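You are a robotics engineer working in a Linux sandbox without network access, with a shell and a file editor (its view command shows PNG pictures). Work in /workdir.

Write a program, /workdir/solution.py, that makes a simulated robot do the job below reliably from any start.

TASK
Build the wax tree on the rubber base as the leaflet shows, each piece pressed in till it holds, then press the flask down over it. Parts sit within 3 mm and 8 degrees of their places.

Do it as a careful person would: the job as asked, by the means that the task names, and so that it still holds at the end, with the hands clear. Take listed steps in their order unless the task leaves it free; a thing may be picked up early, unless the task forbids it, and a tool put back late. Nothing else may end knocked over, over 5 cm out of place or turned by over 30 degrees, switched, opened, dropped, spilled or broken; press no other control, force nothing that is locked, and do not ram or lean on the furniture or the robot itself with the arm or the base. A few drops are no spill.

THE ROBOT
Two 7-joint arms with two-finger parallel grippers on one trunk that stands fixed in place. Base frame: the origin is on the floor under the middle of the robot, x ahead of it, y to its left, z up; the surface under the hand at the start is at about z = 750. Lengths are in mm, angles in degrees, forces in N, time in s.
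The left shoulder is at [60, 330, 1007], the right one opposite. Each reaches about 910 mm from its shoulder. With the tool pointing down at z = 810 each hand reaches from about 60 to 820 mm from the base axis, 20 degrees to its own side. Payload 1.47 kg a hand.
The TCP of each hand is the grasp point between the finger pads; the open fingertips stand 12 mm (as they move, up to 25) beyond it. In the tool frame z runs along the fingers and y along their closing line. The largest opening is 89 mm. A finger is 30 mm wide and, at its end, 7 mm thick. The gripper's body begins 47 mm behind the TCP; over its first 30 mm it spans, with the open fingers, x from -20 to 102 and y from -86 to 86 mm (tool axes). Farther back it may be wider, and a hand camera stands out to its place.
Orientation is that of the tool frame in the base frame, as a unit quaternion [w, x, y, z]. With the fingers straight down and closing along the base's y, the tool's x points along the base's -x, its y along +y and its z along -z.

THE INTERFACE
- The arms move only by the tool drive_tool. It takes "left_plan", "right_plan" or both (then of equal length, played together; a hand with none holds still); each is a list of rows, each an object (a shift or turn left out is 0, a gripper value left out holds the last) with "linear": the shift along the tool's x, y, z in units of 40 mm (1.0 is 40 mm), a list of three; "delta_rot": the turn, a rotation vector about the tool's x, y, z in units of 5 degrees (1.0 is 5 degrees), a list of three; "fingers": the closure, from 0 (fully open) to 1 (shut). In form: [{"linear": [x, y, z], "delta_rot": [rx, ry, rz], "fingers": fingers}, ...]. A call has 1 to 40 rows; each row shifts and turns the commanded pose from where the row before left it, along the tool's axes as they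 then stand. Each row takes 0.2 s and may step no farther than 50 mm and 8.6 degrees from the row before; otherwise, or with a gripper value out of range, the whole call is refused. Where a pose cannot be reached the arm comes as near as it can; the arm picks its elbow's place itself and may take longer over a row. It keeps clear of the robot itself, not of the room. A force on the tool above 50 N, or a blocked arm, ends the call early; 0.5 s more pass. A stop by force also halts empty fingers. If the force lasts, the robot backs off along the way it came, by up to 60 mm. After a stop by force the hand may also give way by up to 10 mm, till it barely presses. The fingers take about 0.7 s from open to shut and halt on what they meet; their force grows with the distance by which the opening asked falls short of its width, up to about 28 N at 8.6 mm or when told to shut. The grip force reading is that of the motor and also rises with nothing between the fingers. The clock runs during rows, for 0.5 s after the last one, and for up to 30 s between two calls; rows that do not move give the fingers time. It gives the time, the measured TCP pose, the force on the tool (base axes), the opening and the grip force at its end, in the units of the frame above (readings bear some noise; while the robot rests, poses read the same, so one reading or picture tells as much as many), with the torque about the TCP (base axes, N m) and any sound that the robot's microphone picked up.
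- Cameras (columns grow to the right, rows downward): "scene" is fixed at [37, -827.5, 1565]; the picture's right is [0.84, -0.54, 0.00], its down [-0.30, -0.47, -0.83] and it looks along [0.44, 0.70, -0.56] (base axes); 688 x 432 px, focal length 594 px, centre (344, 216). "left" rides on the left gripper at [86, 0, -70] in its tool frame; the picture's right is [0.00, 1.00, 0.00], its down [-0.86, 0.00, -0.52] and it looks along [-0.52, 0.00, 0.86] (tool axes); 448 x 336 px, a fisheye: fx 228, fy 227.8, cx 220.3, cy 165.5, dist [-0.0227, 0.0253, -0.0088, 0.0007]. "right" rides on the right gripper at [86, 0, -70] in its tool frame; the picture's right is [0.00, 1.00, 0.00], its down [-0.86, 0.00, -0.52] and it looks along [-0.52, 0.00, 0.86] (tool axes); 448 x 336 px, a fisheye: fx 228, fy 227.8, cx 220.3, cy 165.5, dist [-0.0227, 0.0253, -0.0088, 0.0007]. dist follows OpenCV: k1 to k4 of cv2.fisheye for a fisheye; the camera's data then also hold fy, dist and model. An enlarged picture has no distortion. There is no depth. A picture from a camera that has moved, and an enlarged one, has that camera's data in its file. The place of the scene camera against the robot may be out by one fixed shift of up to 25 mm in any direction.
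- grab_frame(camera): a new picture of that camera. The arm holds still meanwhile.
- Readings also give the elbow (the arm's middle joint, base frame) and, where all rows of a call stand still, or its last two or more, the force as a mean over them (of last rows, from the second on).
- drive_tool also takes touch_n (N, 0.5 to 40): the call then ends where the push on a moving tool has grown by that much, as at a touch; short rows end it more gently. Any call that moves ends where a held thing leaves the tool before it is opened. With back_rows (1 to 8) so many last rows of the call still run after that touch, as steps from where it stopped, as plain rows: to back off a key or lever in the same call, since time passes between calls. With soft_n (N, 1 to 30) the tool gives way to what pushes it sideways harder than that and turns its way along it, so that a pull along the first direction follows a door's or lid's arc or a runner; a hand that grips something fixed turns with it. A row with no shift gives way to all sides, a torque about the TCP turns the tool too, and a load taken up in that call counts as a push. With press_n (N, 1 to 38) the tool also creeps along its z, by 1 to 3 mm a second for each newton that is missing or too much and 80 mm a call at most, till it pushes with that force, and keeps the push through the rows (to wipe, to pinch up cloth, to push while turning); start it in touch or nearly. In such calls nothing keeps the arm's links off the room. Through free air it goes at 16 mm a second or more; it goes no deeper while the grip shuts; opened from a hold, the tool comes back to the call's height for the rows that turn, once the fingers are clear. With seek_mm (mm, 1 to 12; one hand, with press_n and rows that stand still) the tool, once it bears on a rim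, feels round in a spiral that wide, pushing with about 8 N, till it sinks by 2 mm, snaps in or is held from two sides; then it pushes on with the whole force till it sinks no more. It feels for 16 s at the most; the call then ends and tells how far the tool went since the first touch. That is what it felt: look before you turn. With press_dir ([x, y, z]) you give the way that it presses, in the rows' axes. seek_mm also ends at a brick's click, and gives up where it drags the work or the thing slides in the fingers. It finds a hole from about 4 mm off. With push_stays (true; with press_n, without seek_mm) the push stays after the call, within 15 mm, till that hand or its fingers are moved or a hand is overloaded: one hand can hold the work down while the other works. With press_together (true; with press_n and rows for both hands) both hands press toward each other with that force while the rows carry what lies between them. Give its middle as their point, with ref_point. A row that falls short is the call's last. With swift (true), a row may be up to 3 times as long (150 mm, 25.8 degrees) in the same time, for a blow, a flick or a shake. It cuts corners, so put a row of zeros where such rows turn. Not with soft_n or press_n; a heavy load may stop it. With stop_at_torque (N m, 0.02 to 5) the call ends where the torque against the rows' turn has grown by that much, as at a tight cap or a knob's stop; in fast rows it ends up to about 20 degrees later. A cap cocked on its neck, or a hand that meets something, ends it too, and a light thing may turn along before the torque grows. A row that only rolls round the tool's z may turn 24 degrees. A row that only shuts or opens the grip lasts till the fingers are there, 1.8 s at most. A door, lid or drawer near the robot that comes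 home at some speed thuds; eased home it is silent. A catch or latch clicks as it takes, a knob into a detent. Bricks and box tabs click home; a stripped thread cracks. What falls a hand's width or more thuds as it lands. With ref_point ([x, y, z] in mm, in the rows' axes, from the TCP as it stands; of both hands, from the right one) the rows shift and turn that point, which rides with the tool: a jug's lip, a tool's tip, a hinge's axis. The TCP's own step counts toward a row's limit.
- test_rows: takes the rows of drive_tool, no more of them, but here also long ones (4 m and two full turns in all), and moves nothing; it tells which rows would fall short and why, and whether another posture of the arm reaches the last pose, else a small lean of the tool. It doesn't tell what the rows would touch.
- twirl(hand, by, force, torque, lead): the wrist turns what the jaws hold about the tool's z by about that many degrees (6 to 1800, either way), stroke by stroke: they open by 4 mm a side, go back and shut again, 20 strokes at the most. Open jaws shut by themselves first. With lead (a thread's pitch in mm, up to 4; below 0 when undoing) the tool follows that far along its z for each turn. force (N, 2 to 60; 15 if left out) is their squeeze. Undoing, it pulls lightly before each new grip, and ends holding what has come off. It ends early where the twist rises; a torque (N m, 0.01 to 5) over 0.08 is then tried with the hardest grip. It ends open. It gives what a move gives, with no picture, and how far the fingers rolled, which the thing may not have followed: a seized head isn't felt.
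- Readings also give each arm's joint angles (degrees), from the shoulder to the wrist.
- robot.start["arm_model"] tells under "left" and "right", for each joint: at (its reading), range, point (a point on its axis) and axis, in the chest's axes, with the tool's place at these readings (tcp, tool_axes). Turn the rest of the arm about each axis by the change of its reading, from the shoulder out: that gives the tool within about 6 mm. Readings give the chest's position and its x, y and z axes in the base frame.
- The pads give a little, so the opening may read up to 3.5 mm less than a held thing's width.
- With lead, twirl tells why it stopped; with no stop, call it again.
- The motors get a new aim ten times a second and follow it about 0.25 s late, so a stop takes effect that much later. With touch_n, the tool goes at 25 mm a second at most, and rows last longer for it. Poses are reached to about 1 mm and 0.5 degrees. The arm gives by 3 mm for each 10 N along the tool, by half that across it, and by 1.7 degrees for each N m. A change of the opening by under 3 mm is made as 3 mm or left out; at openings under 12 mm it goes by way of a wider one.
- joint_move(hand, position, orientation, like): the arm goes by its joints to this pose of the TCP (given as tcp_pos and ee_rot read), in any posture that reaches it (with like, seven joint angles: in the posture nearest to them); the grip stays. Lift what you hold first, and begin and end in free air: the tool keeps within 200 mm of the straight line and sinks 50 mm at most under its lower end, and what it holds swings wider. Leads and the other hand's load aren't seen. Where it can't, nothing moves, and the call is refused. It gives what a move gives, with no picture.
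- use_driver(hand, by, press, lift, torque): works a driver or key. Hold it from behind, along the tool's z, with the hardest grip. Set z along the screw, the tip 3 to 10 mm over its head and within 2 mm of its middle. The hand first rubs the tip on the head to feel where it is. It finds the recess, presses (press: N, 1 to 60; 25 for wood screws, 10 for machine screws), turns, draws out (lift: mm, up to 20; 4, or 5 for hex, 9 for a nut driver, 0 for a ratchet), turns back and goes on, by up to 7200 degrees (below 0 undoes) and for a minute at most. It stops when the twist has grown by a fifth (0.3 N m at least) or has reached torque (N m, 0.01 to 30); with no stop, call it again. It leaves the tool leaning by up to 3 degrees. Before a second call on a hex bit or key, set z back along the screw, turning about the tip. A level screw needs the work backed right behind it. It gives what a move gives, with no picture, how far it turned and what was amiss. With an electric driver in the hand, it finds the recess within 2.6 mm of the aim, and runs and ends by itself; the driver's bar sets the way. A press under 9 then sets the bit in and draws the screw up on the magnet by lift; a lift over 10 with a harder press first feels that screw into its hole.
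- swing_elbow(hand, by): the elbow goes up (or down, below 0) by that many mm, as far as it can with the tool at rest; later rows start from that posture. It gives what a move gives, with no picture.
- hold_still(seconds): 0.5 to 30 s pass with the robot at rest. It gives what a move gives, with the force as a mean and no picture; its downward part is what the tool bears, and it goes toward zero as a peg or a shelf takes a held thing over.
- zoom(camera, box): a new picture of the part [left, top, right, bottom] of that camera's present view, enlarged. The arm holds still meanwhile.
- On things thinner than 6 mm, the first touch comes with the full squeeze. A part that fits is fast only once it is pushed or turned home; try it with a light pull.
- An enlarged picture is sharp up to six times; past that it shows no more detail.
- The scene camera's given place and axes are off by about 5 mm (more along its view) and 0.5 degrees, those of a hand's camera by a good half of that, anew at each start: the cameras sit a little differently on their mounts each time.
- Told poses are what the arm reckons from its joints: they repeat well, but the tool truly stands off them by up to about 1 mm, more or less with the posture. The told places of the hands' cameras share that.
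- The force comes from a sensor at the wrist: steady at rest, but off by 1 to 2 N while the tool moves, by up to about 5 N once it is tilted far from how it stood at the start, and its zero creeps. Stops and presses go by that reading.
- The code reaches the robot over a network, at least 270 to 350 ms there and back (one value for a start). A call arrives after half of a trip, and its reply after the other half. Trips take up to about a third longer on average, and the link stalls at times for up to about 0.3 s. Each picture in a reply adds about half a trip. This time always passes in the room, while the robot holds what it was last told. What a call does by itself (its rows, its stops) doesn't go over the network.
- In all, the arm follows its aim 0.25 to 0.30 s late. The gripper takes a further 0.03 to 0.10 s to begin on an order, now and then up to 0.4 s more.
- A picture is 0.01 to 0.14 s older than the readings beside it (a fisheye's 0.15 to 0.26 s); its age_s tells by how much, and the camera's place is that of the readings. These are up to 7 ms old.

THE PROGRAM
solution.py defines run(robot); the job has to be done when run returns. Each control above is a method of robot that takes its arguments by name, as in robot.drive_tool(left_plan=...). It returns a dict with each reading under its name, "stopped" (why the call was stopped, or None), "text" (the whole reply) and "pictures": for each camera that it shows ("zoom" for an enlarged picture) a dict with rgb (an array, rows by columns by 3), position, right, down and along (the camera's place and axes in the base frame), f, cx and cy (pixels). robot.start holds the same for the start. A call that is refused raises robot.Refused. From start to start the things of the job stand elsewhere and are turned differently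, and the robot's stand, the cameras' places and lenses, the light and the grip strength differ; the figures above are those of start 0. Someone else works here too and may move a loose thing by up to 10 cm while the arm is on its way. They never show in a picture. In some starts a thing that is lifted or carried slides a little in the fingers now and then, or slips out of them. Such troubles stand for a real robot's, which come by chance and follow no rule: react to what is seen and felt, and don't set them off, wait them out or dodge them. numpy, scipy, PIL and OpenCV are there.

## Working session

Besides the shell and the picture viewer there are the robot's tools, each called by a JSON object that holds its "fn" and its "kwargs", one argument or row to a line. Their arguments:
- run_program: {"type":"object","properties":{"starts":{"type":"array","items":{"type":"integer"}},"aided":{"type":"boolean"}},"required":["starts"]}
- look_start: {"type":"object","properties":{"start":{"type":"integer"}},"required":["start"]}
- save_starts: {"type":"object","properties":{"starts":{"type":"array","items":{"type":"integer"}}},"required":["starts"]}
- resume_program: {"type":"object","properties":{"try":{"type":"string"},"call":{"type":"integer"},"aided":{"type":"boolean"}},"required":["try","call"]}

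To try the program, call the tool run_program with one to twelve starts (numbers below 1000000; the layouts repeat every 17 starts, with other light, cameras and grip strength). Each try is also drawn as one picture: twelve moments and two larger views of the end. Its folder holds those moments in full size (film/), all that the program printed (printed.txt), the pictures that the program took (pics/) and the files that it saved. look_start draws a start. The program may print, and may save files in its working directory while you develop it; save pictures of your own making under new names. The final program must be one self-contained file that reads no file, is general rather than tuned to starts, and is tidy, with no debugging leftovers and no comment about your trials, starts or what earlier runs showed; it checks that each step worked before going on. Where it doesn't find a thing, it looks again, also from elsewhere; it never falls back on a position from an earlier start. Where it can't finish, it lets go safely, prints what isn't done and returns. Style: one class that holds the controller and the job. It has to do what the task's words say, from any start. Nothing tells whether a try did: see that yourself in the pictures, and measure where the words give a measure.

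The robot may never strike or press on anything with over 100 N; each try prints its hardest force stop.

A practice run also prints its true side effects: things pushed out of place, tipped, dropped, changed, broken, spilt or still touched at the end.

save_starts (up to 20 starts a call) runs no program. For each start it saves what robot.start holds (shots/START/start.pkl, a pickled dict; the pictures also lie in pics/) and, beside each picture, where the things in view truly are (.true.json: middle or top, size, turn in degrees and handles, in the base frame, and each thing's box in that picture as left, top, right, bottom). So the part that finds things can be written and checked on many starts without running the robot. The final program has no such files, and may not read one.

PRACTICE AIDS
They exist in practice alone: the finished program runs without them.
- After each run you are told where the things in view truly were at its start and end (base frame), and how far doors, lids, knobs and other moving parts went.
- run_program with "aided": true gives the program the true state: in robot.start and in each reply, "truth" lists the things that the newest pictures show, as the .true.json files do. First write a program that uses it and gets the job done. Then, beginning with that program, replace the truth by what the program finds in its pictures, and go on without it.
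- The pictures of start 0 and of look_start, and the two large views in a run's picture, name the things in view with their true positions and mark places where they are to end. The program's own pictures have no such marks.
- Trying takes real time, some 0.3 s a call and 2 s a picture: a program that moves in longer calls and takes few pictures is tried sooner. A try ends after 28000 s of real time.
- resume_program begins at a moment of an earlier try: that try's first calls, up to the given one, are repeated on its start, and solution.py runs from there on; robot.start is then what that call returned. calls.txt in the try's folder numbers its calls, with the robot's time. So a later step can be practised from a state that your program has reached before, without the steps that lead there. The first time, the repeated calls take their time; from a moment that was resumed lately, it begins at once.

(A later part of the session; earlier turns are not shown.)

{"fn": "run_program", "kwargs": {
  "starts": [0,1,2,3],
  "aided": true
}}

```text
start 0: the program ran to its end; ended at 1209 s after 566 calls; force stops 0; side effects: none; picture: runs/052_start0/film.png
truly, at the start (base frame, mm): rubber sprue base middle [449.0, 167.0, 762.0], turned -129.0 degrees; wax stem middle [558.0, 143.0, 756.0], turned -123.0 degrees; red wax tier middle [628.0, 396.0, 792.0], turned -129.0 degrees; wax band middle [435.0, 24.0, 772.0], turned -90.0 degrees; wax band middle [475.0, -24.0, 772.0], turned -90.0 degrees; wax band middle [515.0, 24.0, 772.0], turned -90.0 degrees; wax band middle [555.0, -24.0, 772.0], turned -90.0 degrees; wax band middle [595.0, 24.0, 772.0], turned -90.0 degrees; yellow wax tier middle [668.0, 202.0, 773.0], turned -43.0 degrees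; wax signet middle [691.0, 112.0, 753.0], turned -30.0 degrees; wax signet middle [378.0, 341.0, 753.0], turned 105.0 degrees; wax signet middle [695.0, 44.0, 753.0], turned 95.0 degrees; wax signet middle [397.0, -51.0, 753.0], turned -148.0 degrees; wax signet middle [577.0, 215.0, 753.0], turned 152.0 degrees; wax dome middle [511.0, -55.0, 754.0], turned -112.0 degrees; perforated flask middle [614.0, -151.0, 794.0], turned 53.0 degrees
truly, at the end (base frame, mm): rubber sprue base middle [451.0, 158.0, 762.0], turned -120.0 degrees; wax stem middle [451.0, 158.0, 778.0], turned -118.0 degrees; red wax tier middle [452.0, 155.0, 816.0], turned -167.0 degrees; wax band middle [434.0, 24.0, 772.0], turned -90.0 degrees; wax band middle [474.0, -24.0, 772.0], turned -90.0 degrees; wax band middle [451.0, 190.0, 773.0], turned -93.0 degrees; wax band middle [554.0, -24.0, 772.0], turned -90.0 degrees; wax band middle [478.0, 155.0, 811.0], turned 86.0 degrees; yellow wax tier middle [669.0, 202.0, 773.0], turned -44.0 degrees; wax signet middle [378.0, 341.0, 753.0], turned 105.0 degrees; wax signet middle [397.0, -51.0, 753.0], turned -148.0 degrees; wax signet middle [577.0, 215.0, 753.0], turned 152.0 degrees; wax dome middle [511.0, -55.0, 754.0], turned -112.0 degrees; perforated flask middle [614.0, -151.0, 794.0], turned 53.0 degrees; tier board middle [534.0, 352.0, 760.0], turned -88.0 degrees; white order box left back ear middle [414.0, -516.0, 751.0], turned to 0.0 degrees (shut 90.0, open 0.0)
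truly, parts that move: white order box left back ear turns from 90 (shut) to 0 (open) degrees: 0 at the start, 0 to 0 on the way, 0 at the end

start 1: the program ran to its end; ended at 837 s after 375 calls; force stops 0; side effects: none; picture: runs/052_start1/film.png
truly, at the start (base frame, mm): rubber sprue base middle [613.0, 169.0, 762.0], turned -175.0 degrees; wax stem middle [457.0, 144.0, 756.0], turned 16.0 degrees; red wax tier middle [544.0, 441.0, 785.0], turned -12.0 degrees; wax band middle [485.0, 24.0, 772.0], turned -90.0 degrees; wax band middle [525.0, -24.0, 772.0], turned -90.0 degrees; wax band middle [565.0, 24.0, 772.0], turned -90.0 degrees; wax band middle [605.0, -24.0, 772.0], turned -90.0 degrees; wax band middle [645.0, 24.0, 772.0], turned -90.0 degrees; yellow wax tier middle [691.0, 422.0, 773.0], turned -85.0 degrees; wax signet middle [542.0, -68.0, 753.0], turned 125.0 degrees; wax signet middle [420.0, 0.0, 753.0], turned 148.0 degrees; wax signet middle [622.0, 81.0, 753.0], turned -172.0 degrees; wax signet middle [501.0, -143.0, 753.0], turned -3.0 degrees; wax signet middle [595.0, -178.0, 753.0], turned 14.0 degrees; wax dome middle [510.0, 147.0, 754.0], turned -5.0 degrees; perforated flask middle [674.0, -183.0, 794.0], turned -179.0 degrees
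truly, at the end (base frame, mm): rubber sprue base middle [608.0, 165.0, 762.0], turned 175.0 degrees; wax stem middle [608.0, 165.0, 778.0], turned -131.0 degrees; red wax tier middle [609.0, 167.0, 816.0], turned -24.0 degrees; wax band middle [617.0, 197.0, 764.0], turned 100.0 degrees; wax band middle [525.0, -24.0, 772.0], turned -90.0 degrees; wax band middle [635.0, 162.0, 811.0], turned -96.0 degrees; wax band middle [605.0, -24.0, 772.0], turned -90.0 degrees; wax band middle [645.0, 24.0, 772.0], turned -90.0 degrees; yellow wax tier middle [691.0, 422.0, 773.0], turned -85.0 degrees; wax signet middle [542.0, -68.0, 753.0], turned 125.0 degrees; wax signet middle [420.0, 0.0, 753.0], turned 148.0 degrees; wax signet middle [622.0, 81.0, 753.0], turned -172.0 degrees; wax signet middle [501.0, -143.0, 753.0], turned -3.0 degrees; wax signet middle [595.0, -178.0, 753.0], turned 14.0 degrees; wax dome middle [509.0, 147.0, 754.0], turned -5.0 degrees; perforated flask middle [674.0, -183.0, 794.0], turned -179.0 degrees

start 2: the program ran to its end; ended at 5188 s after 2207 calls; force stops 0; side effects: wax stem on the floor; picture: runs/052_start2/film.png
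truly, at the start (base frame, mm): rubber sprue base middle [749.0, 256.0, 762.0], turned 171.0 degrees; wax stem middle [608.0, 224.0, 756.0], turned -63.0 degrees; red wax tier middle [565.0, 505.0, 778.0], turned -116.0 degrees; wax band middle [535.0, 124.0, 772.0], turned -90.0 degrees; wax band middle [575.0, 76.0, 772.0], turned -90.0 degrees; wax band middle [615.0, 124.0, 772.0], turned -90.0 degrees; wax band middle [655.0, 76.0, 772.0], turned -90.0 degrees; wax band middle [695.0, 124.0, 772.0], turned -90.0 degrees; yellow wax tier middle [621.0, 400.0, 787.0], turned 151.0 degrees; wax signet middle [613.0, -10.0, 753.0], turned -133.0 degrees; wax signet middle [538.0, 268.0, 753.0], turned 53.0 degrees; wax signet middle [486.0, 72.0, 753.0], turned 125.0 degrees; wax signet middle [493.0, -12.0, 753.0], turned -159.0 degrees; wax signet middle [563.0, 200.0, 753.0], turned 164.0 degrees; wax dome middle [552.0, -29.0, 754.0], turned 12.0 degrees; perforated flask middle [819.0, -90.0, 794.0], turned -133.0 degrees
truly, at the end (base frame, mm): rubber sprue base middle [695.0, -200.0, 765.0], turned -156.0 degrees; wax stem middle [1131.0, 378.0, 6.0], turned 176.0 degrees; red wax tier middle [565.0, 505.0, 778.0], turned -116.0 degrees; wax band middle [535.0, 124.0, 772.0], turned -90.0 degrees; wax band middle [575.0, 76.0, 772.0], turned -90.0 degrees; wax band middle [615.0, 124.0, 772.0], turned -90.0 degrees; wax band middle [655.0, 76.0, 772.0], turned -90.0 degrees; wax band middle [695.0, 124.0, 772.0], turned -90.0 degrees; yellow wax tier middle [621.0, 400.0, 787.0], turned 151.0 degrees; wax signet middle [613.0, -10.0, 753.0], turned -133.0 degrees; wax signet middle [538.0, 268.0, 753.0], turned 53.0 degrees; wax signet middle [486.0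, 72.0, 753.0], turned 125.0 degrees; wax signet middle [493.0, -12.0, 753.0], turned -159.0 degrees; wax signet middle [563.0, 200.0, 753.0], turned 164.0 degrees; wax dome middle [552.0, -29.0, 754.0], turned 12.0 degrees; perforated flask middle [819.0, -90.0, 794.0], turned -133.0 degrees

start 3: the program ran to its end; ended at 2812 s after 1266 calls; force stops 0; side effects: pressed on wallx- with the arm or base; picture: runs/052_start3/film.png
truly, at the start (base frame, mm): rubber sprue base middle [655.0, 166.0, 762.0], turned -7.0 degrees; wax stem middle [627.0, 263.0, 756.0], turned -87.0 degrees; red wax tier middle [456.0, 454.0, 778.0], turned -132.0 degrees; wax band middle [435.0, 74.0, 772.0], turned -90.0 degrees; wax band middle [475.0, 26.0, 772.0], turned -90.0 degrees; wax band middle [515.0, 74.0, 772.0], turned -90.0 degrees; wax band middle [555.0, 26.0, 772.0], turned -90.0 degrees; wax band middle [595.0, 74.0, 772.0], turned -90.0 degrees; yellow wax tier middle [475.0, 275.0, 773.0], turned -91.0 degrees; wax signet middle [380.0, -58.0, 753.0], turned 74.0 degrees; wax signet middle [699.0, -199.0, 753.0], turned 83.0 degrees; wax signet middle [384.0, 187.0, 753.0], turned -139.0 degrees; wax signet middle [515.0, -27.0, 753.0], turned 111.0 degrees; wax signet middle [672.0, 0.0, 753.0], turned -35.0 degrees; wax dome middle [694.0, 316.0, 754.0], turned 32.0 degrees; perforated flask middle [633.0, -89.0, 794.0], turned 146.0 degrees
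truly, at the end (base frame, mm): rubber sprue base middle [554.0, 126.0, 770.0], turned -18.0 degrees; wax stem middle [612.0, 275.0, 757.0], turned -2.0 degrees; red wax tier middle [456.0, 454.0, 778.0], turned -132.0 degrees; wax band middle [435.0, 73.0, 772.0], turned -90.0 degrees; wax band middle [475.0, 25.0, 772.0], turned -90.0 degrees; wax band middle [514.0, 71.0, 772.0], turned -85.0 degrees; wax band middle [555.0, 25.0, 772.0], turned -90.0 degrees; wax band middle [595.0, 73.0, 772.0], turned -90.0 degrees; yellow wax tier middle [475.0, 275.0, 773.0], turned -91.0 degrees; wax signet middle [380.0, -58.0, 753.0], turned 74.0 degrees; wax signet middle [699.0, -199.0, 753.0], turned 83.0 degrees; wax signet middle [384.0, 187.0, 753.0], turned -139.0 degrees; wax signet middle [515.0, -27.0, 753.0], turned 111.0 degrees; wax signet middle [672.0, 0.0, 753.0], turned -35.0 degrees; wax dome middle [694.0, 316.0, 754.0], turned 32.0 degrees; perforated flask middle [633.0, -89.0, 794.0], turned 146.0 degrees
```

```bash
cd /workdir; cat lg.sh bad.sh; for s in 0 1; do echo == $s; grep -v '^\[[0-9 ]*\] *fit\|touch' runs/052_start$s/log.txt | cut -c1-170 | sed -n 1,70p; done
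```

```text
#!/bin/bash
# ./lg.sh RUN -> compact log
grep -v "fit \|touch row\|lower \|lift True\|pick True\|insert True\|=== \|heard: snap\|twist True\|press None.*tip.*] (" /workdir/runs/$1/log.txt | cut -c1-${2:-190}
#!/bin/bash
# ./bad.sh RUN [context] -> only the trouble lines
grep -B${2:-0} "!!\|survey\|route None" /workdir/runs/$1/log.txt | grep -v "^--" | cut -c1-${3:-170}
== 0
[38 54] survey None missing 0 wall 586 front 697 (109s)
[38 54] === part 0 base
[42 90] locate  base [448.6 166.8 762. ] tilt 0 s1.00 m1.00 (8s)
[42 90] === part 1 stem
[46 96] locate  stem [557.3 144.  756.3] tilt 90 s0.89 m0.99 (4s)
[46 96] route  stem seat 1 grasps left room 3.5 2.9 ease 18 z[-0.2  0.8 -0.5] take[ 7 36  0 99 32 62 45] put[ 74  56 -43  90  -1  90 135] (1s)
[56 120]   lower True l [565.4 154.3 779.3] o19.2 F[0.1 0.  0.5] (1s)
[57 121]  pick True l [565.4 154.3 779.3] o12.9 F[0.2 0.1 0. ] (11s)
[59 124]  lift True l [565.1 154.  803.9] o12.9 F[-0.1 -0.3  0.1] (3s)
[65 137]  RES dropped stem
[67 139]   GRIP !! lost m0.00 [0. 0. 0. 0. 0. 0.]
[67 139]  lift True l [480.7 165.2 853.4] o29.6 F[-0.2 -0.5  0. ] (2s)
[71 149]   watch None parked eye [-121.5 -726.4  317.5] (1s)
[72 149]   GRIP !! lost m0.00 [0. 0. 0. 0. 0. 0.]
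[72 149]  insert !! False l [454.4 144.3 827. ] o29.6 F[ 0.  -0.7  0.1] (5s)
[74 153]   GRIP !! lost m0.00 [0. 0. 0. 0. 0. 0.]
[74 153]  lift True l [454.9 144.2 852.3] o29.6 F[ 0.2 -0.4 -0.2] (2s)
[78 163]   watch None parked eye [-122.5 -727.2  317.8] (1s)
[79 163]   GRIP !! lost m0.00 [0. 0. 0. 0. 0. 0.]
[79 163]  insert !! False l [455.5 145.9 827. ] o29.6 F[ 0.3 -0.7 -0.1] (5s)
[81 166]   GRIP !! lost m0.00 [0. 0. 0. 0. 0. 0.]
[81 166]  lift True l [455.2 145.7 852.5] o29.6 F[ 0.2 -0.4 -0.2] (2s)
[85 176]   watch None parked eye [-122.6 -727.1  317.7] (1s)
[86 176]   GRIP !! lost m0.00 [0. 0. 0. 0. 0. 0.]
[86 176]  insert !! False l [454.3 145.2 826.9] o29.6 F[ 0.  -0.3 -0.3] (6s)
[88 179]   GRIP !! lost m0.00 [0. 0. 0. 0. 0. 0.]
[88 179]  lift True l [454.3 144.9 852.5] o29.6 F[ 0.  -0.6 -0.1] (2s)
[88 179] move !! False l [454.3 144.9 852.5] o29.6 F[ 0.  -0.6 -0.1] (46s)
[94 195]   GRIP !! lost m0.00 [0. 0. 0. 0. 0. 0.]
[96 201]   lower True l [ 433.2 -179.9  779.1] o29.6 F[ 0.  -0.4  0.5] tip[  23.1 -348.8    6.8] (1s)
[98 204]  set_down True l [ 417.6 -178.7  804.3] o16.6 F[-0.2  0.  -0.2] (11s)
[98 204] recover None l [ 417.6 -178.7  804.3] o16.6 F[-0.2  0.  -0.2] (11s)
[98 204] === part 1 stem
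[105 214] locate None  (9s)
[132 256] survey None missing 0 wall 586 front 697 (63s)
[132 256] === part 1 stem
[136 290] locate None  (18s)
[167 339] survey None missing 0 wall 586 front 701 (62s)
[167 339] === part 1 stem
[172 374] locate None  (16s)
[203 424] survey None missing 0 wall 586 front 697 (62s)
[203 424] === part 1 stem
[208 460] locate None  (16s)
[239 510] survey None missing 0 wall 586 front 701 (59s)
[239 510] === part 1 stem
[245 548] locate None  (17s)
[274 595] survey None missing 0 wall 586 front 700 (60s)
[274 595] === part 1 stem
[277 629] locate  stem [478.1 178.8 756.3] tilt 90 s0.33 m0.35 (13s)
[282 635]  search_tree True  (4s)
[282 635]  plan_tipping   (13s)
[296 685]  heard: thud  [('heard', 'thud')]
[299 706]  lower True r [498.6 164.6 785.5] o6.7 F[-0.2 -0.4  0. ] (5s)
[309 723]  search_tree True  (7s)
[309 723] tip_out None  (68s)
[309 723] === part 1 stem
[314 730] locate  stem [607.3 198.  756.3] tilt 90 s0.80 m1.00 (7s)
[314 730] route  stem seat 1 grasps left room 3.5 1.1 ease 16 z[-0.8 -0.4 -0.4] take[-14  32  35 116 -66  39 -76] put[ -25   62   41   82    4   98 -136] (1s)
[325 755]   lower True l [599.8 192.2 779.2] o19.6 F[-0.4 -0.4  1.2] (1s)
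[326 756]  pick True l [599.8 192.2 779.1] o12.9 F[-0.1 -0.6  0.3] (11s)
[328 758]  lift True l [600.1 191.6 804. ] o12.9 F[-0.1 -0.7  0.4] (2s)
[338 781]   watch None watching eye [  75.  -277.6  120.8] (7s)
[348 793]   lower False l [469.4 171.7 796.3] o12.9 F[0.6 0.1 1.9] tip[ 0.4 -0.1 16.3] (2s)
[350 793]   sits True l [469.4 171.8 796.3] o12.9 F[0.6 0.1 1.9] tip[ 1.   0.5 15.4] (0s)
[350 793]  insert True l [469.4 171.8 796.3] o12.9 F[0.6 0.1 1.9] (29s)
[353 797] move True l [491.8 186.2 806.7] o16.6 F[-0.3 -0.8  0.2] (44s)
[353 797] === part 1 stem
[353 797]  still_seated True  (0s)
[353 797] locate  stem [449.8 159.9 778.3] tilt 0 s0.00 m0.78 (0s)
[353 797] route  stem home 1 grasps left room 5.1 5.5 ease 25 z[ 0.  0. -1.] take[ 23   7   0 137   0  34  53] put[ 23   7   0 137   0  34  52] (2s)
== 1
[38 58] survey None missing 0 wall 586 front 736 (102s)
[38 58] === part 0 base
[42 93] locate  base [613.1 168.7 762. ] tilt 0 s1.00 m1.00 (11s)
[42 93] === part 1 stem
[46 101] locate  stem [457.4 142.6 756.3] tilt 90 s0.90 m0.99 (4s)
[46 101] route  stem seat 1 grasps right room 3.6 2.9 ease 16 z[-0.2  0.8 -0.5] take[ 29  35  25 110 -79  30 -79] put[  24   63    3   62   64   61 -116] (1s)
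[58 128]   lower True r [443.9 139.9 779.6] o19.6 F[0.5 0.7 0.4] (1s)
[59 129]  pick True r [443.9 139.9 779.5] o12.8 F[0.6 0.7 0.2] (10s)
[61 131]  lift True r [444.  140.5 804. ] o12.8 F[ 0.3  0.4 -0.1] (2s)
[67 147]  RES dropped stem
[69 149]   GRIP !! lost m0.00 [0. 0. 0. 0. 0. 0.]
[69 149]  lift True r [646.7 166.3 853.5] o29.6 F[0.5 1.9 1.8] (2s)
[76 170]   watch None watching eye [-287.9    0.   120.3] (5s)
[78 170]   GRIP !! lost m0.00 [0. 0. 0. 0. 0. 0.]
[78 170]  insert !! False r [619.6 146.5 828. ] o29.6 F[0.4 2.5 1.6] (12s)
[80 174]   GRIP !! lost m0.00 [0. 0. 0. 0. 0. 0.]
[80 174]  lift True r [619.7 146.6 852.9] o29.6 F[0.3 2.2 1.8] (2s)
[90 202]   watch None watching eye [-287.3    0.3  119.6] (5s)
[92 202]   GRIP !! lost m0.00 [0. 0. 0. 0. 0. 0.]
[92 202]  insert !! False r [618.5 147.1 826.1] o29.6 F[0.1 2.1 2. ] (12s)
[94 207]   GRIP !! lost m0.00 [0. 0. 0. 0. 0. 0.]
[94 207]  lift True r [617.5 147.  851.1] o29.6 F[0.4 2.2 2. ] (2s)
[104 234]   watch None watching eye [-287.3    0.1  120.9] (4s)
[106 234]   GRIP !! lost m0.00 [0. 0. 0. 0. 0. 0.]
[106 234]  insert !! False r [618.8 147.  827.4] o29.6 F[-0.2  2.2  2.2] (11s)
[108 239]   GRIP !! lost m0.00 [0. 0. 0. 0. 0. 0.]
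[108 239]  lift True r [618.7 147.  852.4] o29.6 F[0.2 2.3 1.7] (2s)
[108 239] move !! False r [618.7 147.  852.4] o29.6 F[0.2 2.3 1.7] (72s)
[117 261]   GRIP !! lost m0.00 [0. 0. 0. 0. 0. 0.]
[119 267]   lower True r [484.9 255.9 778.8] o29.6 F[0.2 0.3 0.8] tip[-99.5  92.5   6.6] (1s)
[121 270]  set_down True r [469.6 251.2 804.3] o16.8 F[0.9 0.9 0.1] (8s)
[121 270] recover None r [469.6 251.2 804.3] o16.8 F[0.9 0.9 0.1] (12s)
[121 270] === part 1 stem
[128 281] locate  stem [648.6 183.3 756.3] tilt 90 s0.56 m0.73 (7s)
[133 290]  search_tree True  (5s)
[133 290]  plan_tipping   (12s)
[147 340]  heard: thud  [('heard', 'thud')]
[149 359]  lower True r [578.5 205.9 785.9] o6.8 F[0.4 1.6 0.3] (4s)
[158 377]  search_tree True  (8s)
[158 377] tip_out None  (67s)
[158 377] === part 1 stem
[163 383] locate  stem [594.2 290.5 756.3] tilt 90 s0.82 m1.00 (7s)
[163 383] route  stem seat 1 grasps left room 3.5 2.3 ease 18 z[ 0.6  0.6 -0.5] take[ 12  45   0  82 -16  75 -30] put[ 77  45 -45 116 -57  37 135] (1s)
[173 408]   lower True l [602.4 281.3 779.4] o19.6 F[0.1 0.  0.2] (1s)
[174 410]  pick True l [602.3 281.3 779.3] o12.8 F[ 0.2  0.1 -0.5] (11s)
[176 412]  lift True l [601.8 281.3 804.9] o12.8 F[ 0.2  0.1 -0.6] (2s)
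[181 427]   watch None parked eye [-278.9 -724.2  318.9] (1s)
[188 439]   lower False l [603.9 141.7 798.2] o12.8 F[ 0.4  0.1 -0.7] tip[ 0.  -0.4 16.4] (2s)
[189 439]   sits True l [603.8 141.8 798.1] o12.8 F[ 0.4  0.1 -0.7] tip[ 0.4 -1.7 16. ] (0s)
[189 439]  insert True l [603.8 141.8 798.1] o12.8 F[ 0.4  0.1 -0.7] (21s)
[192 443] move True l [602.3 115.  810.9] o16.8 F[ 0.   0.3 -0.4] (37s)
[192 443] === part 1 stem
[192 443]  still_seated True  (0s)
[192 443] locate  stem [605.2 164.8 779. ] tilt 0 s0.00 m0.77 (0s)
[192 443] route  stem home 1 grasps left room 5.1 5.5 ease 25 z[ 0.  0. -1.] take[ 16  30   0 103   0  46 -76] put[ 16  30   0 103   0  46 -76] (1s)
[203 468]  pick True l [604.7 165.2 805.9] o12.8 F[ 0.2 -0.5 -0.2] (11s)
[204 470]  twist True l [604.7 165.2 805.9] o12.8 F[ 0.1 -0.6 -0.1] (1s)
[205 472]   heard: snap 15.0 [('heard', 'snap')]
[205 472]  press None l [605.5 164.6 804.3] o12.8 F[-5.9  0.9 14.3] tip[ 1.1 -0.2  7.4] (2s)
[208 476] move True l [604.1 165.  824.9] o16.8 F[-0.3  0.  -0.1] (16s)
[208 476] === part 2 red tier
[213 485] locate  red tier [543.8 438.1 786.6] tilt 15 s0.82 m0.98 (5s)
[213 485] route  red tier home 2 grasps left room 5.0 6.0 ease 22 z[-0. -0. -1.] take[ -14   14    0  131   27   25 -129] put[ 16  27   0 102   0  49 -83] (1s)
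[223 506]  pick True l [538.7 441.9 803.6] o12.8 F[-0.8 -0.3  0. ] (10s)
[225 508]  lift True l [539.  442.8 827.9] o12.8 F[-0.4 -0.1 -0.3] (3s)
[234 531]   watch None watching eye [-278.3  -73.9  119.3] (6s)
[244 544]   lower False l [605.8 165.5 836.4] o12.8 F[-1.9  0.2  3.6] tip[ 0.7  0.  39.1] (3s)
[246 544]   sits True l [605.8 165.4 836.3] o12.8 F[-1.9  0.2  3.6] tip[ 0.5 -0.2 38.8] (0s)
[246 544]  insert True l [605.8 165.4 836.3] o12.8 F[-1.9  0.2  3.6] (32s)
[247 549]   heard: snap 24.0 [('heard', 'snap')]
```

```bash
cd /workdir; for s in 2 3; do echo == $s; grep -v '^\[[0-9 ]*\] *fit\|touch' runs/052_start$s/log.txt | cut -c1-150 | sed -n 1,60p; done
```

```text
== 2
[38 59] survey None missing 0 wall 638 front 781 (113s)
[38 59] === part 0 base
[42 94] locate  base [748.9 254.8 762. ] tilt 0 s1.00 m1.00 (8s)
[42 94] === part 1 stem
[46 101] locate  stem [607.1 222.9 756.3] tilt 90 s0.91 m1.00 (4s)
[46 101] route  stem seat 1 grasps left room 3.5 2.9 ease 24 z[ 0.2 -0.8 -0.5] take[  4  26   0 119  61  31  67] put[ -11   56    0   74   66   66 -12
[56 126]   lower True l [601.9 234.2 779.6] o19.6 F[-0.5 -0.2  0.9] (1s)
[57 128]  pick True l [601.9 234.2 779.6] o12.8 F[-0.6  0.1  0.2] (11s)
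[59 130]  lift True l [602.1 234.2 804.3] o12.8 F[-0.4  0.   0.2] (2s)
[64 146]  RES dropped stem
[66 149]   GRIP !! lost m0.00 [0. 0. 0. 0. 0. 0.]
[66 149]  lift True l [757.  307.1 852.7] o29.6 F[-0.8  0.   0.4] (2s)
[73 169]   watch None watching eye [-249.7 -144.   119.7] (4s)
[75 169]   GRIP !! lost m0.00 [0. 0. 0. 0. 0. 0.]
[75 169]  insert !! False l [743.2 277.3 826.9] o29.6 F[-0.8  0.   0.4] (11s)
[77 174]   GRIP !! lost m0.00 [0. 0. 0. 0. 0. 0.]
[77 174]  lift True l [743.1 277.2 851.2] o29.6 F[-0.9 -0.1  0.3] (2s)
[87 199]   watch None watching eye [-248.4 -144.   120.1] (4s)
[89 199]   GRIP !! lost m0.00 [0. 0. 0. 0. 0. 0.]
[89 199]  insert !! False l [743.5 277.1 827.5] o29.6 F[-0.9  0.2  0.5] (11s)
[91 203]   GRIP !! lost m0.00 [0. 0. 0. 0. 0. 0.]
[91 203]  lift True l [743.3 277.1 851.9] o29.6 F[-1.   0.1  0.4] (2s)
[101 230]   watch None watching eye [-248.8 -143.8  119.6] (4s)
[103 230]   GRIP !! lost m0.00 [0. 0. 0. 0. 0. 0.]
[103 230]  insert !! False l [744.  276.8 826.9] o29.6 F[-0.8 -0.2  0.4] (11s)
[105 235]   GRIP !! lost m0.00 [0. 0. 0. 0. 0. 0.]
[105 235]  lift True l [744.2 276.7 851.7] o29.6 F[-0.8  0.1  0.3] (2s)
[105 235] move !! False l [744.2 276.7 851.7] o29.6 F[-0.8  0.1  0.3] (68s)
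[114 258]   GRIP !! lost m0.00 [0. 0. 0. 0. 0. 0.]
[116 264]   lower True l [ 599.4 -108.5  779.1] o29.6 F[-0.2  0.   0.7] tip[-306.2 -280.7    6.9] (1s)
[118 267]  set_down True l [592.1 -94.2 804.6] o16.4 F[-0.4  0.2  0.1] (9s)
[118 267] recover None l [592.1 -94.2 804.6] o16.4 F[-0.4  0.2  0.1] (12s)
[118 267] === part 1 stem
[125 279] locate None  (11s)
[152 324] survey None missing 0 wall 638 front 782 (67s)
[152 324] === part 1 stem
[156 358] locate  stem [761.1 282.3 756.3] tilt 90 s0.28 m0.45 (14s)
[161 365]  search_tree True  (4s)
[161 365]  plan_tipping   (7s)
[175 414]  heard: thud  [('heard', 'thud')]
[177 422]  lower False l [ 612.3 -117.5  871.7] o7.6 F[-1.  -0.2 -2.1] (3s)
[208 478]  search_tree !! False  (27s)
[208 478] tip_out None  (72s)
[208 478] === part 1 stem
[215 491] locate None  (9s)
[317 713] survey None missing 1 wall 638 front 782 (210s)
[425 975] survey None missing 1 wall 638 front 782 (214s)
[451 1051]  search_tree !! False  (34s)
[451 1051] tip_out None  (34s)
[511 1170] survey None missing 0 wall 638 front 781 (128s)
[511 1170] === part 1 stem
[516 1206] locate None  (13s)
[618 1428] survey None missing 1 wall 638 front 782 (208s)
[720 1674] survey None missing 1 wall 638 front 784 (186s)
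[746 1745]  search_tree !! False  (30s)
[746 1745] tip_out None  (30s)
[846 1962] survey None missing 1 wall 638 front 782 (189s)
[872 2035]  search_tree !! False  (30s)
[872 2035] tip_out None  (30s)
[975 2257] survey None missing 1 wall 638 front 782 (182s)
== 3
[38 56] survey None missing 0 wall 638 front 686 (103s)
[38 56] === part 0 base
[42 91] locate  base [655.8 166.2 762. ] tilt 0 s0.99 m1.00 (9s)
[42 91] === part 1 stem
[46 99] locate  stem [627.5 263.5 756.3] tilt 90 s0.89 m0.99 (4s)
[46 99] route  stem seat 1 grasps left room 3.5 2.2 ease 22 z[ 0.2 -0.9 -0.5] take[ -4  34   1 103  37  48  62] put[ -37   49   42  105   54   38 -130
[56 124]   lower True l [626.5 276.5 778.8] o19.2 F[0.3 0.  0.8] (1s)
[57 125]  pick True l [626.4 276.5 778.7] o12.7 F[0.4 0.  0.3] (10s)
[59 127]  lift True l [626.  275.9 803.9] o12.7 F[0.4 0.1 0. ] (2s)
[64 143]  RES dropped stem
[66 145]   GRIP !! lost m0.00 [0. 0. 0. 0. 0. 0.]
[66 145]  lift True l [683.  208.7 853.4] o29.5 F[0.7 0.  0.1] (2s)
[73 163]   watch None watching eye [-277.6  -74.8  120.9] (3s)
[75 163]   GRIP !! lost m0.00 [0. 0. 0. 0. 0. 0.]
[75 163]  insert !! False l [655.3 188.9 827.1] o29.5 F[0.4 0.2 0.1] (10s)
[77 168]   GRIP !! lost m0.00 [0. 0. 0. 0. 0. 0.]
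[77 168]  lift True l [655.4 188.4 852.3] o29.5 F[0.7 0.1 0. ] (2s)
[87 193]   watch None watching eye [-277.8  -75.2  119.7] (4s)
[89 193]   GRIP !! lost m0.00 [0. 0. 0. 0. 0. 0.]
[89 193]  insert !! False l [655.1 188.1 826.4] o29.5 F[ 0.5 -0.4  0.1] (10s)
[91 198]   GRIP !! lost m0.00 [0. 0. 0. 0. 0. 0.]
[91 198]  lift True l [655.4 188.2 851.9] o29.5 F[ 0.6 -0.1 -0.2] (2s)
[101 223]   watch None watching eye [-277.1  -74.5  120.3] (4s)
[103 223]   GRIP !! lost m0.00 [0. 0. 0. 0. 0. 0.]
[103 223]  insert !! False l [655.3 188.8 826.8] o29.5 F[ 0.4 -0.1  0. ] (12s)
[105 228]   GRIP !! lost m0.00 [0. 0. 0. 0. 0. 0.]
[105 228]  lift True l [655.7 188.7 851.6] o29.5 F[ 0.4  0.  -0.1] (2s)
[105 228] move !! False l [655.7 188.7 851.6] o29.5 F[ 0.4  0.  -0.1] (67s)
[114 250]   GRIP !! lost m0.00 [0. 0. 0. 0. 0. 0.]
[116 256]   lower True l [ 466.2 -106.9  778.8] o29.5 F[ 0.  -0.5  0.7] tip[-182.3 -308.4    7.2] (1s)
[118 259]  set_down True l [465.4 -92.9 805. ] o16.4 F[-0.1  0.1  0.1] (10s)
[118 259] recover None l [465.4 -92.9 805. ] o16.4 F[-0.1  0.1  0.1] (13s)
[118 259] === part 1 stem
[125 271] locate None  (8s)
[154 317] survey None missing 0 wall 638 front 686 (68s)
[154 317] === part 1 stem
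[158 352] locate  stem [685.3 189.1 756.3] tilt 90 s0.27 m0.28 (12s)
[163 358]  search_tree True  (4s)
[163 358]  plan_tipping   (7s)
[175 398]  !! stopped drive_tool stopped in row 10 (left hand): the arm was blocked; the commanded pose is now the measured one
[176 400]  !! stopped drive_tool stopped in row 3 (left hand): the arm was blocked; the commanded pose is now the measured one
[177 401]   !! stopped drive_tool stopped in row 1 (left hand): the arm was blocked (forearm on something outside); the commanded pose is now the meas
[177 401]  lower True l [499.7 173.8 892.5] o6.4 F[ 0.8 -0.2  0. ] (1s)
[178 403]  heard: thud  [('heard', 'thud')]
[179 406]  !! stopped drive_tool stopped in row 4 (left hand): the arm was blocked (forearm on something outside); the commanded pose is now the measu
[180 408]   !! stopped drive_tool stopped in row 3 (left hand): the arm was blocked (forearm on something outside); the commanded pose is now the meas
[188 419]  search_tree True  (8s)
[188 419] tip_out None  (45s)
[188 419] === part 1 stem
[193 425] locate None  (6s)
[224 478] survey None missing 0 wall 634 front 686 (63s)
[224 478] === part 1 stem
[228 514] locate  stem [437.5 153.  756.3] tilt 90 s0.91 m1.00 (14s)
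[228 514] route  stem seat 1 grasps right room 3.5 2.8 ease 20 z[-0.4  0.8 -0.5] take[ 29  47  42  96 -73  65 -56] put[  24   56    0   73   63   70 -
[240 542]   lower True r [426.9 155.5 779.3] o19.2 F[0.3 0.5 2.2] (1s)
[241 544]  pick True r [426.9 155.4 779.2] o12.7 F[0.1 0.5 1.7] (13s)
[243 546]  lift True r [426.7 156.1 804.2] o12.7 F[-0.1  0.4  1.2] (2s)
[252 570]   watch None watching eye [-277.8  -74.5  120.7] (7s)
[254 570]  insert !! False r [564.4 110.8 825.5] o12.7 F[-1.5 -0.4  2. ] (19s)
[256 573]  lift True r [564.6 111.1 850.8] o12.7 F[-1.7 -0.4  1.7] (2s)
```

```bash
cd /workdir; awk '$1>=162 && $1<=181' runs/052_start2/log2.txt | cut -c1-200; echo; awk '$1>=164 && $1<=181' runs/052_start3/log2.txt | cut -c1-200;  echo; awk '$1>=283 && $1<=302' runs/052_start0/log2.txt | cut -c1-200; for s in 0 1; do grep -A25 "dropped band" runs/052_start$s/log.txt | grep -v '^\[[0-9 ]*\] *fit\|touch' | cut -c1-150; done
```

```text
162 drive_tool l [716.8, 273.4, 983.6] o88.8 F[-0.5, 0.1, -0.2] M[-0.01, -0.07, 0.02] E[ 203  328 1268] J[  0  18   2 101  24  34 -45] 
163 joint_move l [684.2, 256.5, 993.9] o88.8 F[-0.5, 0.0, -0.5] M[0.01, -0.08, 0.0] E[ 182  326 1278] J[ -6  14  18 104 -32  41  29] 
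164 joint_move l [694.4, 189.3, 992.0] o88.8 F[-0.8, 0.0, -0.6] M[0.0, -0.1, 0.01] E[ 187  334 1276] J[ -16   16   37  113 -101   37  113] 
165 drive_tool l [694.5, 189.5, 992.2] o16.4 F[-0.9, 0.1, -0.6] M[-0.01, -0.11, -0.01] E[ 187  334 1276] J[ -16   16   37  113 -101   37  113] 
166 drive_tool l [694.7, 190.5, 910.4] o16.4 F[-0.7, -0.1, -0.6] M[0.01, -0.09, 0.03] E[ 228  337 1253] J[ -12   25   35  114 -115   43  126] 
167 drive_tool l [694.3, 189.0, 829.0] o16.4 F[-0.6, 0.1, -0.4] M[-0.01, -0.08, 0.0] E[ 271  336 1217] J[  -9   36   32  113 -124   49  134] 
168 drive_tool l [746.2, 204.2, 785.7] o16.4 F[-0.7, -0.3, -0.6] M[0.02, -0.09, 0.05] E[ 309  341 1168] J[  -8   48   29  101 -130   47  134] 
169 drive_tool l [746.2, 204.2, 785.8] o7.6 F[-0.2, -0.7, -0.1] M[0.0, -0.07, 0.03] E[ 309  340 1168] J[  -8   48   29  101 -130   47  133] 
170 drive_tool l [745.7, 204.7, 800.9] o7.6 F[-0.7, -0.1, -1.8] M[-0.06, -0.1, 0.01] E[ 303  342 1177] J[  -9   46   29  101 -128   46  132] 
171 drive_tool l [745.2, 204.5, 906.1] o7.6 F[-0.6, 0.0, -2.0] M[-0.05, -0.11, 0.01] E[ 259  342 1228] J[ -11   33   32  104 -115   40  121] 
172 drive_tool l [606.4, -119.7, 895.4] o7.6 F[-1.0, -0.3, -2.0] M[-0.04, -0.09, 0.04] E[ 266  170 1151] J[  30   52   37   86 -112   86  126] 
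173 drive_tool l [604.7, -120.5, 895.0] o7.6 F[-0.9, -0.3, -2.0] M[0.04, -0.08, 0.05] E[ 36  34 983] J[104  93 -83  91  21  29 167] 
174 drive_tool l [604.9, -120.0, 894.7] o7.6 F[-1.0, -0.1, -1.7] M[0.04, -0.04, 0.02] E[ 52  59 882] J[ 102  117 -104   87   62   45  175] 
175 drive_tool l [604.5, -119.1, 896.4] o7.6 F[-1.0, 0.0, -2.1] M[0.06, -0.09, -0.01] E[ 51  60 883] J[ 102  117 -104   88   63   44  175] 
176 drive_tool l [611.4, -118.6, 884.6] o7.6 F[-0.8, 0.1, -1.8] M[0.05, -0.05, 0.01] E[ 56  60 880] J[ 101  118 -103   87   64   43  175] 
177 drive_tool l [612.3, -117.5, 871.7] o7.6 F[-1.0, -0.2, -2.1] M[0.06, -0.09, 0.04] E[ 55  62 877] J[ 102  118 -102   87   64   42  175] 
178 drive_tool l [612.1, -117.6, 872.2] o16.8 F[-1.1, -0.2, -0.3] M[0.0, -0.06, 0.02] E[ 55  62 877] J[ 102  118 -102   87   64   42  175] 
179 drive_tool l [555.8, -131.6, 902.2] o16.8 F[-0.8, -0.3, -0.6] M[0.02, -0.07, 0.05] E[  6  59 897] J[112 113 -99  94  58  43 175] 
180 drive_tool l [544.9, -109.3, 1026.8] o16.8 F[-1.0, -0.3, -0.5] M[0.01, -0.09, 0.03] E[-13  45 964] J[ 114  100 -103  101   52   42  165] 
181 joint_move l [580.0, 132.1, 997.3] o16.8 F[0.1, 0.0, -0.3] M[0.03, -0.01, 0.02] E[  81   88 1180] J[ 97  52 -83  99   6  63 148] 

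164 drive_tool l [617.6, 164.0, 983.8] o88.8 F[-0.4, 0.3, 0.7] M[-0.06, 0.01, 0.0] E[ 133  322 1295] J[-21   5  39 120 -26  28  38] 
165 joint_move l [589.6, 236.6, 990.8] o88.8 F[-0.1, 0.1, 0.3] M[-0.01, 0.0, 0.02] E[ 163  357 1285] J[-32  12  39 103  10  63 -39] 
166 joint_move l [581.3, 234.3, 993.2] o88.8 F[0.1, 0.4, 0.4] M[0.01, 0.02, 0.03] E[ 201  433 1246] J[ -48   28   44  100   41   78 -117] 
167 drive_tool l [581.1, 234.1, 992.7] o17.2 F[0.2, 0.4, 0.1] M[-0.02, 0.03, 0.01] E[ 203  433 1247] J[ -48   28   44  100   41   78 -117] 
168 drive_tool l [616.8, 241.8, 910.5] o17.2 F[0.2, 0.2, 0.4] M[0.03, 0.02, 0.02] E[ 250  456 1196] J[ -41   42   39   93   36   73 -120] 
169 drive_tool l [616.0, 242.6, 828.7] o17.2 F[0.3, 0.1, 0.5] M[0.05, 0.03, -0.01] E[ 274  465 1160] J[ -39   50   36   93   33   67 -125] 
170 drive_tool l [609.8, 189.2, 784.9] o17.2 F[0.1, 0.2, 0.3] M[0.02, 0.04, 0.01] E[ 293  455 1144] J[ -35   54   37   96   35   58 -127] 
171 drive_tool l [609.8, 189.1, 785.4] o6.4 F[-0.2, -0.1, 1.3] M[0.08, -0.06, 0.04] E[ 292  454 1145] J[ -35   54   37   96   35   58 -127] 
172 drive_tool l [610.7, 190.1, 800.4] o6.4 F[0.1, 0.3, -1.2] M[0.01, 0.08, 0.02] E[ 287  454 1152] J[ -35   52   38   97   35   59 -126] 
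173 drive_tool l [611.0, 189.0, 905.6] o6.4 F[0.1, 0.3, -1.2] M[0.02, 0.09, 0.02] E[ 252  444 1202] J[ -39   41   42   98   38   66 -119] 
174 drive_tool l [505.6, 180.6, 895.0] o6.4 F[0.2, 0.3, -0.9] M[0.08, 0.08, 0.0] E[ 208  466 1226] J[ -53   35   48  121   51   69 -136] 
175 drive_tool l [504.8, 179.6, 893.4] o6.4 F[0.2, 0.3, -1.2] M[0.07, 0.07, 0.02] E[ 189  553 1157] J[ -70   55   69  123   26   54 -175] 
176 drive_tool l [501.4, 174.6, 894.2] o6.4 F[0.2, 0.4, -1.0] M[0.07, 0.08, 0.01] E[ 188  556 1151] J[ -71   57   70  123   24   54 -165] 
177 drive_tool l [499.7, 173.8, 892.5] o6.4 F[0.8, -0.2, 0.0] M[0.1, 0.08, -0.06] E[ 189  555 1154] J[ -71   56   70  124   25   53 -165] 
178 drive_tool l [499.3, 173.8, 891.8] o16.8 F[0.4, 0.3, 0.5] M[0.06, 0.02, -0.01] E[ 188  554 1155] J[ -71   56   70  124   25   53 -166] 
179 drive_tool l [493.7, 165.1, 898.1] o16.8 F[0.0, 0.0, 0.2] M[0.04, 0.01, 0.05] E[ 185  557 1153] J[ -72   57   73  126   23   52 -164] 
180 drive_tool l [488.5, 156.1, 925.1] o16.8 F[0.3, 0.2, 0.3] M[0.04, 0.02, -0.01] E[ 178  549 1170] J[ -73   53   76  126   27   54 -163] 
181 drive_tool l [488.4, 155.8, 1011.9] o16.8 F[0.4, 0.3, 0.4] M[0.04, 0.02, -0.01] E[ 150  549 1187] J[ -80   51   88  125   26   58 -153] 

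283 drive_tool l [431.0, 200.6, 983.9] o88.8 F[-0.2, -0.6, 0.1] M[0.06, -0.01, 0.04] E[ -36  200 1257] J[-41 -39  41 146  60  65 -91] 
284 joint_move l [329.7, 369.5, 1024.9] o88.8 F[-0.3, -0.4, 0.5] M[0.05, -0.04, 0.01] E[ -24  136 1216] J[-58 -53  33 141  26  87 -37] 
285 drive_tool l [330.7, 370.4, 1024.8] o88.8 F[-0.1, -0.5, 0.4] M[0.07, -0.02, 0.0] E[ -22  138 1219] J[-58 -52  33 140  26  87 -38] 
286 joint_move r [507.9, 109.7, 992.4] o88.4 F[-0.1, -0.5, -0.3] M[0.08, 0.01, -0.02] E[ 247 -329 1239] J[ -12   31   50  101   49   50 -107] 
287 drive_tool r [508.4, 110.7, 992.5] o17.0 F[0.0, -0.5, -0.4] M[0.09, 0.01, -0.01] E[ 247 -329 1238] J[ -12   31   49  101   48   50 -107] 
288 drive_tool r [512.8, 113.2, 910.6] o17.0 F[0.0, -0.4, -0.4] M[0.08, 0.01, -0.01] E[ 283 -327 1205] J[  -9   41   47  101   47   45 -113] 
289 drive_tool r [513.0, 112.9, 828.9] o17.0 F[-0.1, -0.5, -0.4] M[0.09, 0.01, -0.01] E[ 313 -323 1163] J[  -7   50   45  100   46   40 -120] 
290 drive_tool r [499.3, 164.7, 785.1] o17.0 F[0.1, -0.4, -0.2] M[0.08, 0.01, 0.02] E[ 331 -290 1125] J[   0   59   45   95   46   33 -122] 
291 drive_tool r [499.0, 165.0, 785.4] o6.7 F[-0.4, 0.1, 0.2] M[0.08, 0.02, 0.0] E[ 330 -291 1125] J[   0   59   45   95   46   33 -122] 
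292 drive_tool r [498.7, 163.9, 801.0] o6.7 F[-0.1, -0.6, -1.8] M[0.13, -0.05, -0.03] E[ 325 -293 1134] J[   0   57   45   96   46   34 -121] 
293 drive_tool r [498.3, 164.0, 905.1] o6.7 F[0.0, -0.4, -1.8] M[0.1, -0.04, 0.0] E[ 292 -304 1191] J[  -3   44   48   98   46   39 -111] 
294 drive_tool r [565.8, 119.1, 895.0] o6.7 F[-0.3, -0.5, -1.7] M[0.09, -0.05, -0.04] E[ 330 -336 1133] J[  -9   57   48   87   49   52 -120] 
295 drive_tool r [565.7, 120.1, 894.8] o6.7 F[-0.1, -0.4, -1.8] M[0.06, -0.01, -0.01] E[ 320 -310 1151] J[ -2  52  37  86  59  57 -34] 
296 drive_tool r [565.3, 120.6, 894.6] o6.7 F[-0.2, -0.5, -1.8] M[0.05, 0.06, -0.04] E[ 313 -290 1157] J[ 3 50 28 85 65 62 53] 
297 drive_tool r [499.2, 164.0, 813.7] o6.7 F[0.0, -0.4, -1.6] M[0.09, -0.05, 0.02] E[ 322 -295 1142] J[   0   55   45   96   47   34 -120] 
298 drive_tool r [498.6, 164.2, 800.8] o6.7 F[-0.1, -0.6, -1.8] M[0.13, -0.04, -0.02] E[ 326 -293 1134] J[   0   57   45   96   47   34 -121] 
299 drive_tool r [498.6, 164.6, 785.5] o6.7 F[-0.2, -0.4, 0.0] M[0.09, 0.01, 0.01] E[ 329 -292 1125] J[   0   59   45   95   47   33 -122] 
300 drive_tool r [498.6, 164.6, 785.5] o17.0 F[0.0, -0.6, -0.2] M[0.08, 0.01, 0.0] E[ 329 -292 1125] J[   0   59   45   95   47   33 -122] 
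301 drive_tool r [514.1, 112.7, 828.1] o17.0 F[0.0, -0.5, -0.3] M[0.08, 0.01, 0.0] E[ 314 -325 1161] J[  -7   51   45  100   46   39 -120] 
302 drive_tool r [507.5, 111.2, 993.0] o17.0 F[0.0, -0.6, -0.4] M[0.11, 0.02, 0.0] E[ 248 -333 1236] J[ -13   32   51  101   47   50 -106] 
[464 994]  RES dropped band
[465 997]  lift True l [440.9 189.2 880.7] o30.0 F[-0.6 -0.8  0. ] (1s)
[472 1014]   watch None watching eye [-249.6 -143.6  120.5] (4s)
[474 1014]   GRIP !! lost m0.00 [0. 0. 0. 0. 0. 0.]
[474 1014]  insert !! False l [477.8 156.  867.4] o30.0 F[-0.5 -1.  -0.3] (12s)
[475 1020]  lift True l [478.3 155.7 892.8] o30.0 F[-0.4 -1.  -0.1] (2s)
[485 1044]   watch None watching eye [-248.8 -143.5  121.3] (5s)
[487 1044]   GRIP !! lost m0.00 [0. 0. 0. 0. 0. 0.]
[487 1044]  insert !! False l [477.1 156.  867.7] o30.0 F[-0.5 -1.  -0.1] (13s)
[488 1050]  lift True l [477. 156. 893.] o30.0 F[-0.5 -0.9  0. ] (2s)
[498 1075]   watch None watching eye [-248.4 -144.2  119.3] (5s)
[500 1075]   GRIP !! lost m0.00 [0. 0. 0. 0. 0. 0.]
[500 1075]  insert !! False l [478.  156.  867.5] o30.0 F[-0.3 -0.9  0. ] (13s)
[501 1081]  lift True l [477.8 155.8 892.1] o30.0 F[-0.5 -0.9 -0.1] (2s)
[501 1081] move !! False l [477.8 155.8 892.1] o30.0 F[-0.5 -0.9 -0.1] (71s)
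[510 1108]   lower True l [586.5 119.5 775.5] o30.0 F[-0.9 -0.6  0.9] tip[135.7 -38.5 -20.1] (3s)
[512 1111]  set_down True l [586.5 120.7 805.8] o12.9 F[-0.7 -1.2 -0.1] (9s)
[512 1111] recover None l [586.5 120.7 805.8] o12.9 F[-0.7 -1.2 -0.1] (12s)
[512 1111] === part 3 band
[518 1118] locate  band [594.2  25.1 771.9] tilt 1 s0.74 m1.00 (8s)
[518 1118] route  band home 3 grasps left room 3.5 0.9 ease 25 z[ 0. -0. -1.] take[ 29  38   0  91   0  49 -57] put[ 22   7   0 130   0  41 -70] (1s)
[274 604]  RES dropped band
[275 607]  lift True l [600.  197.1 881.5] o30.0 F[-0.6 -0.5 -0.4] (1s)
[282 625]   watch None watching eye [-249.2 -143.1  120.4] (4s)
[284 625]   GRIP !! lost m0.00 [0. 0. 0. 0. 0. 0.]
[284 625]  insert !! False l [634.  163.1 867.4] o30.0 F[-0.5 -0.3 -0.7] (12s)
[285 631]  lift True l [634.6 162.6 893.5] o30.0 F[-0.4 -0.3 -0.4] (2s)
[295 656]   watch None watching eye [-248.3 -144.   119.7] (4s)
[297 656]   GRIP !! lost m0.00 [0. 0. 0. 0. 0. 0.]
[297 656]  insert !! False l [634.6 162.9 867.6] o30.0 F[-0.6 -0.5 -0.1] (12s)
[298 662]  lift True l [634.4 163.1 893.5] o30.0 F[-0.6 -0.3 -0.3] (2s)
[308 688]   watch None watching eye [-249.2 -143.5  118.9] (4s)
[310 688]   GRIP !! lost m0.00 [0. 0. 0. 0. 0. 0.]
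[310 688]  insert !! False l [635.1 162.1 868.4] o30.0 F[-0.4 -0.8  0. ] (12s)
[311 694]  lift True l [634.8 162.2 893.6] o30.0 F[-0.7 -0.6 -0.2] (2s)
[311 694] move !! False l [634.8 162.2 893.6] o30.0 F[-0.7 -0.6 -0.2] (75s)
[320 724]   lower True l [494.4 260.  775.4] o30.0 F[-1.  -1.   0.7] tip[-122.2   82.2  -20.1] (3s)
[322 727]  set_down True l [494.8 260.5 806.1] o12.8 F[-0.7 -0.6  0. ] (10s)
[322 727] recover None l [494.8 260.5 806.1] o12.8 F[-0.7 -0.6  0. ] (13s)
[322 727] === part 3 band
[327 735] locate  band [565.   23.3 771.9] tilt 0 s0.93 m1.00 (5s)
[327 735] route  band home 3 grasps left room 3.5 0.9 ease 25 z[ 0. -0. -1.] take[ 31  34   0  97   0  47 120] put[ 16  32   0  94   0  53 -78] (2s)
```

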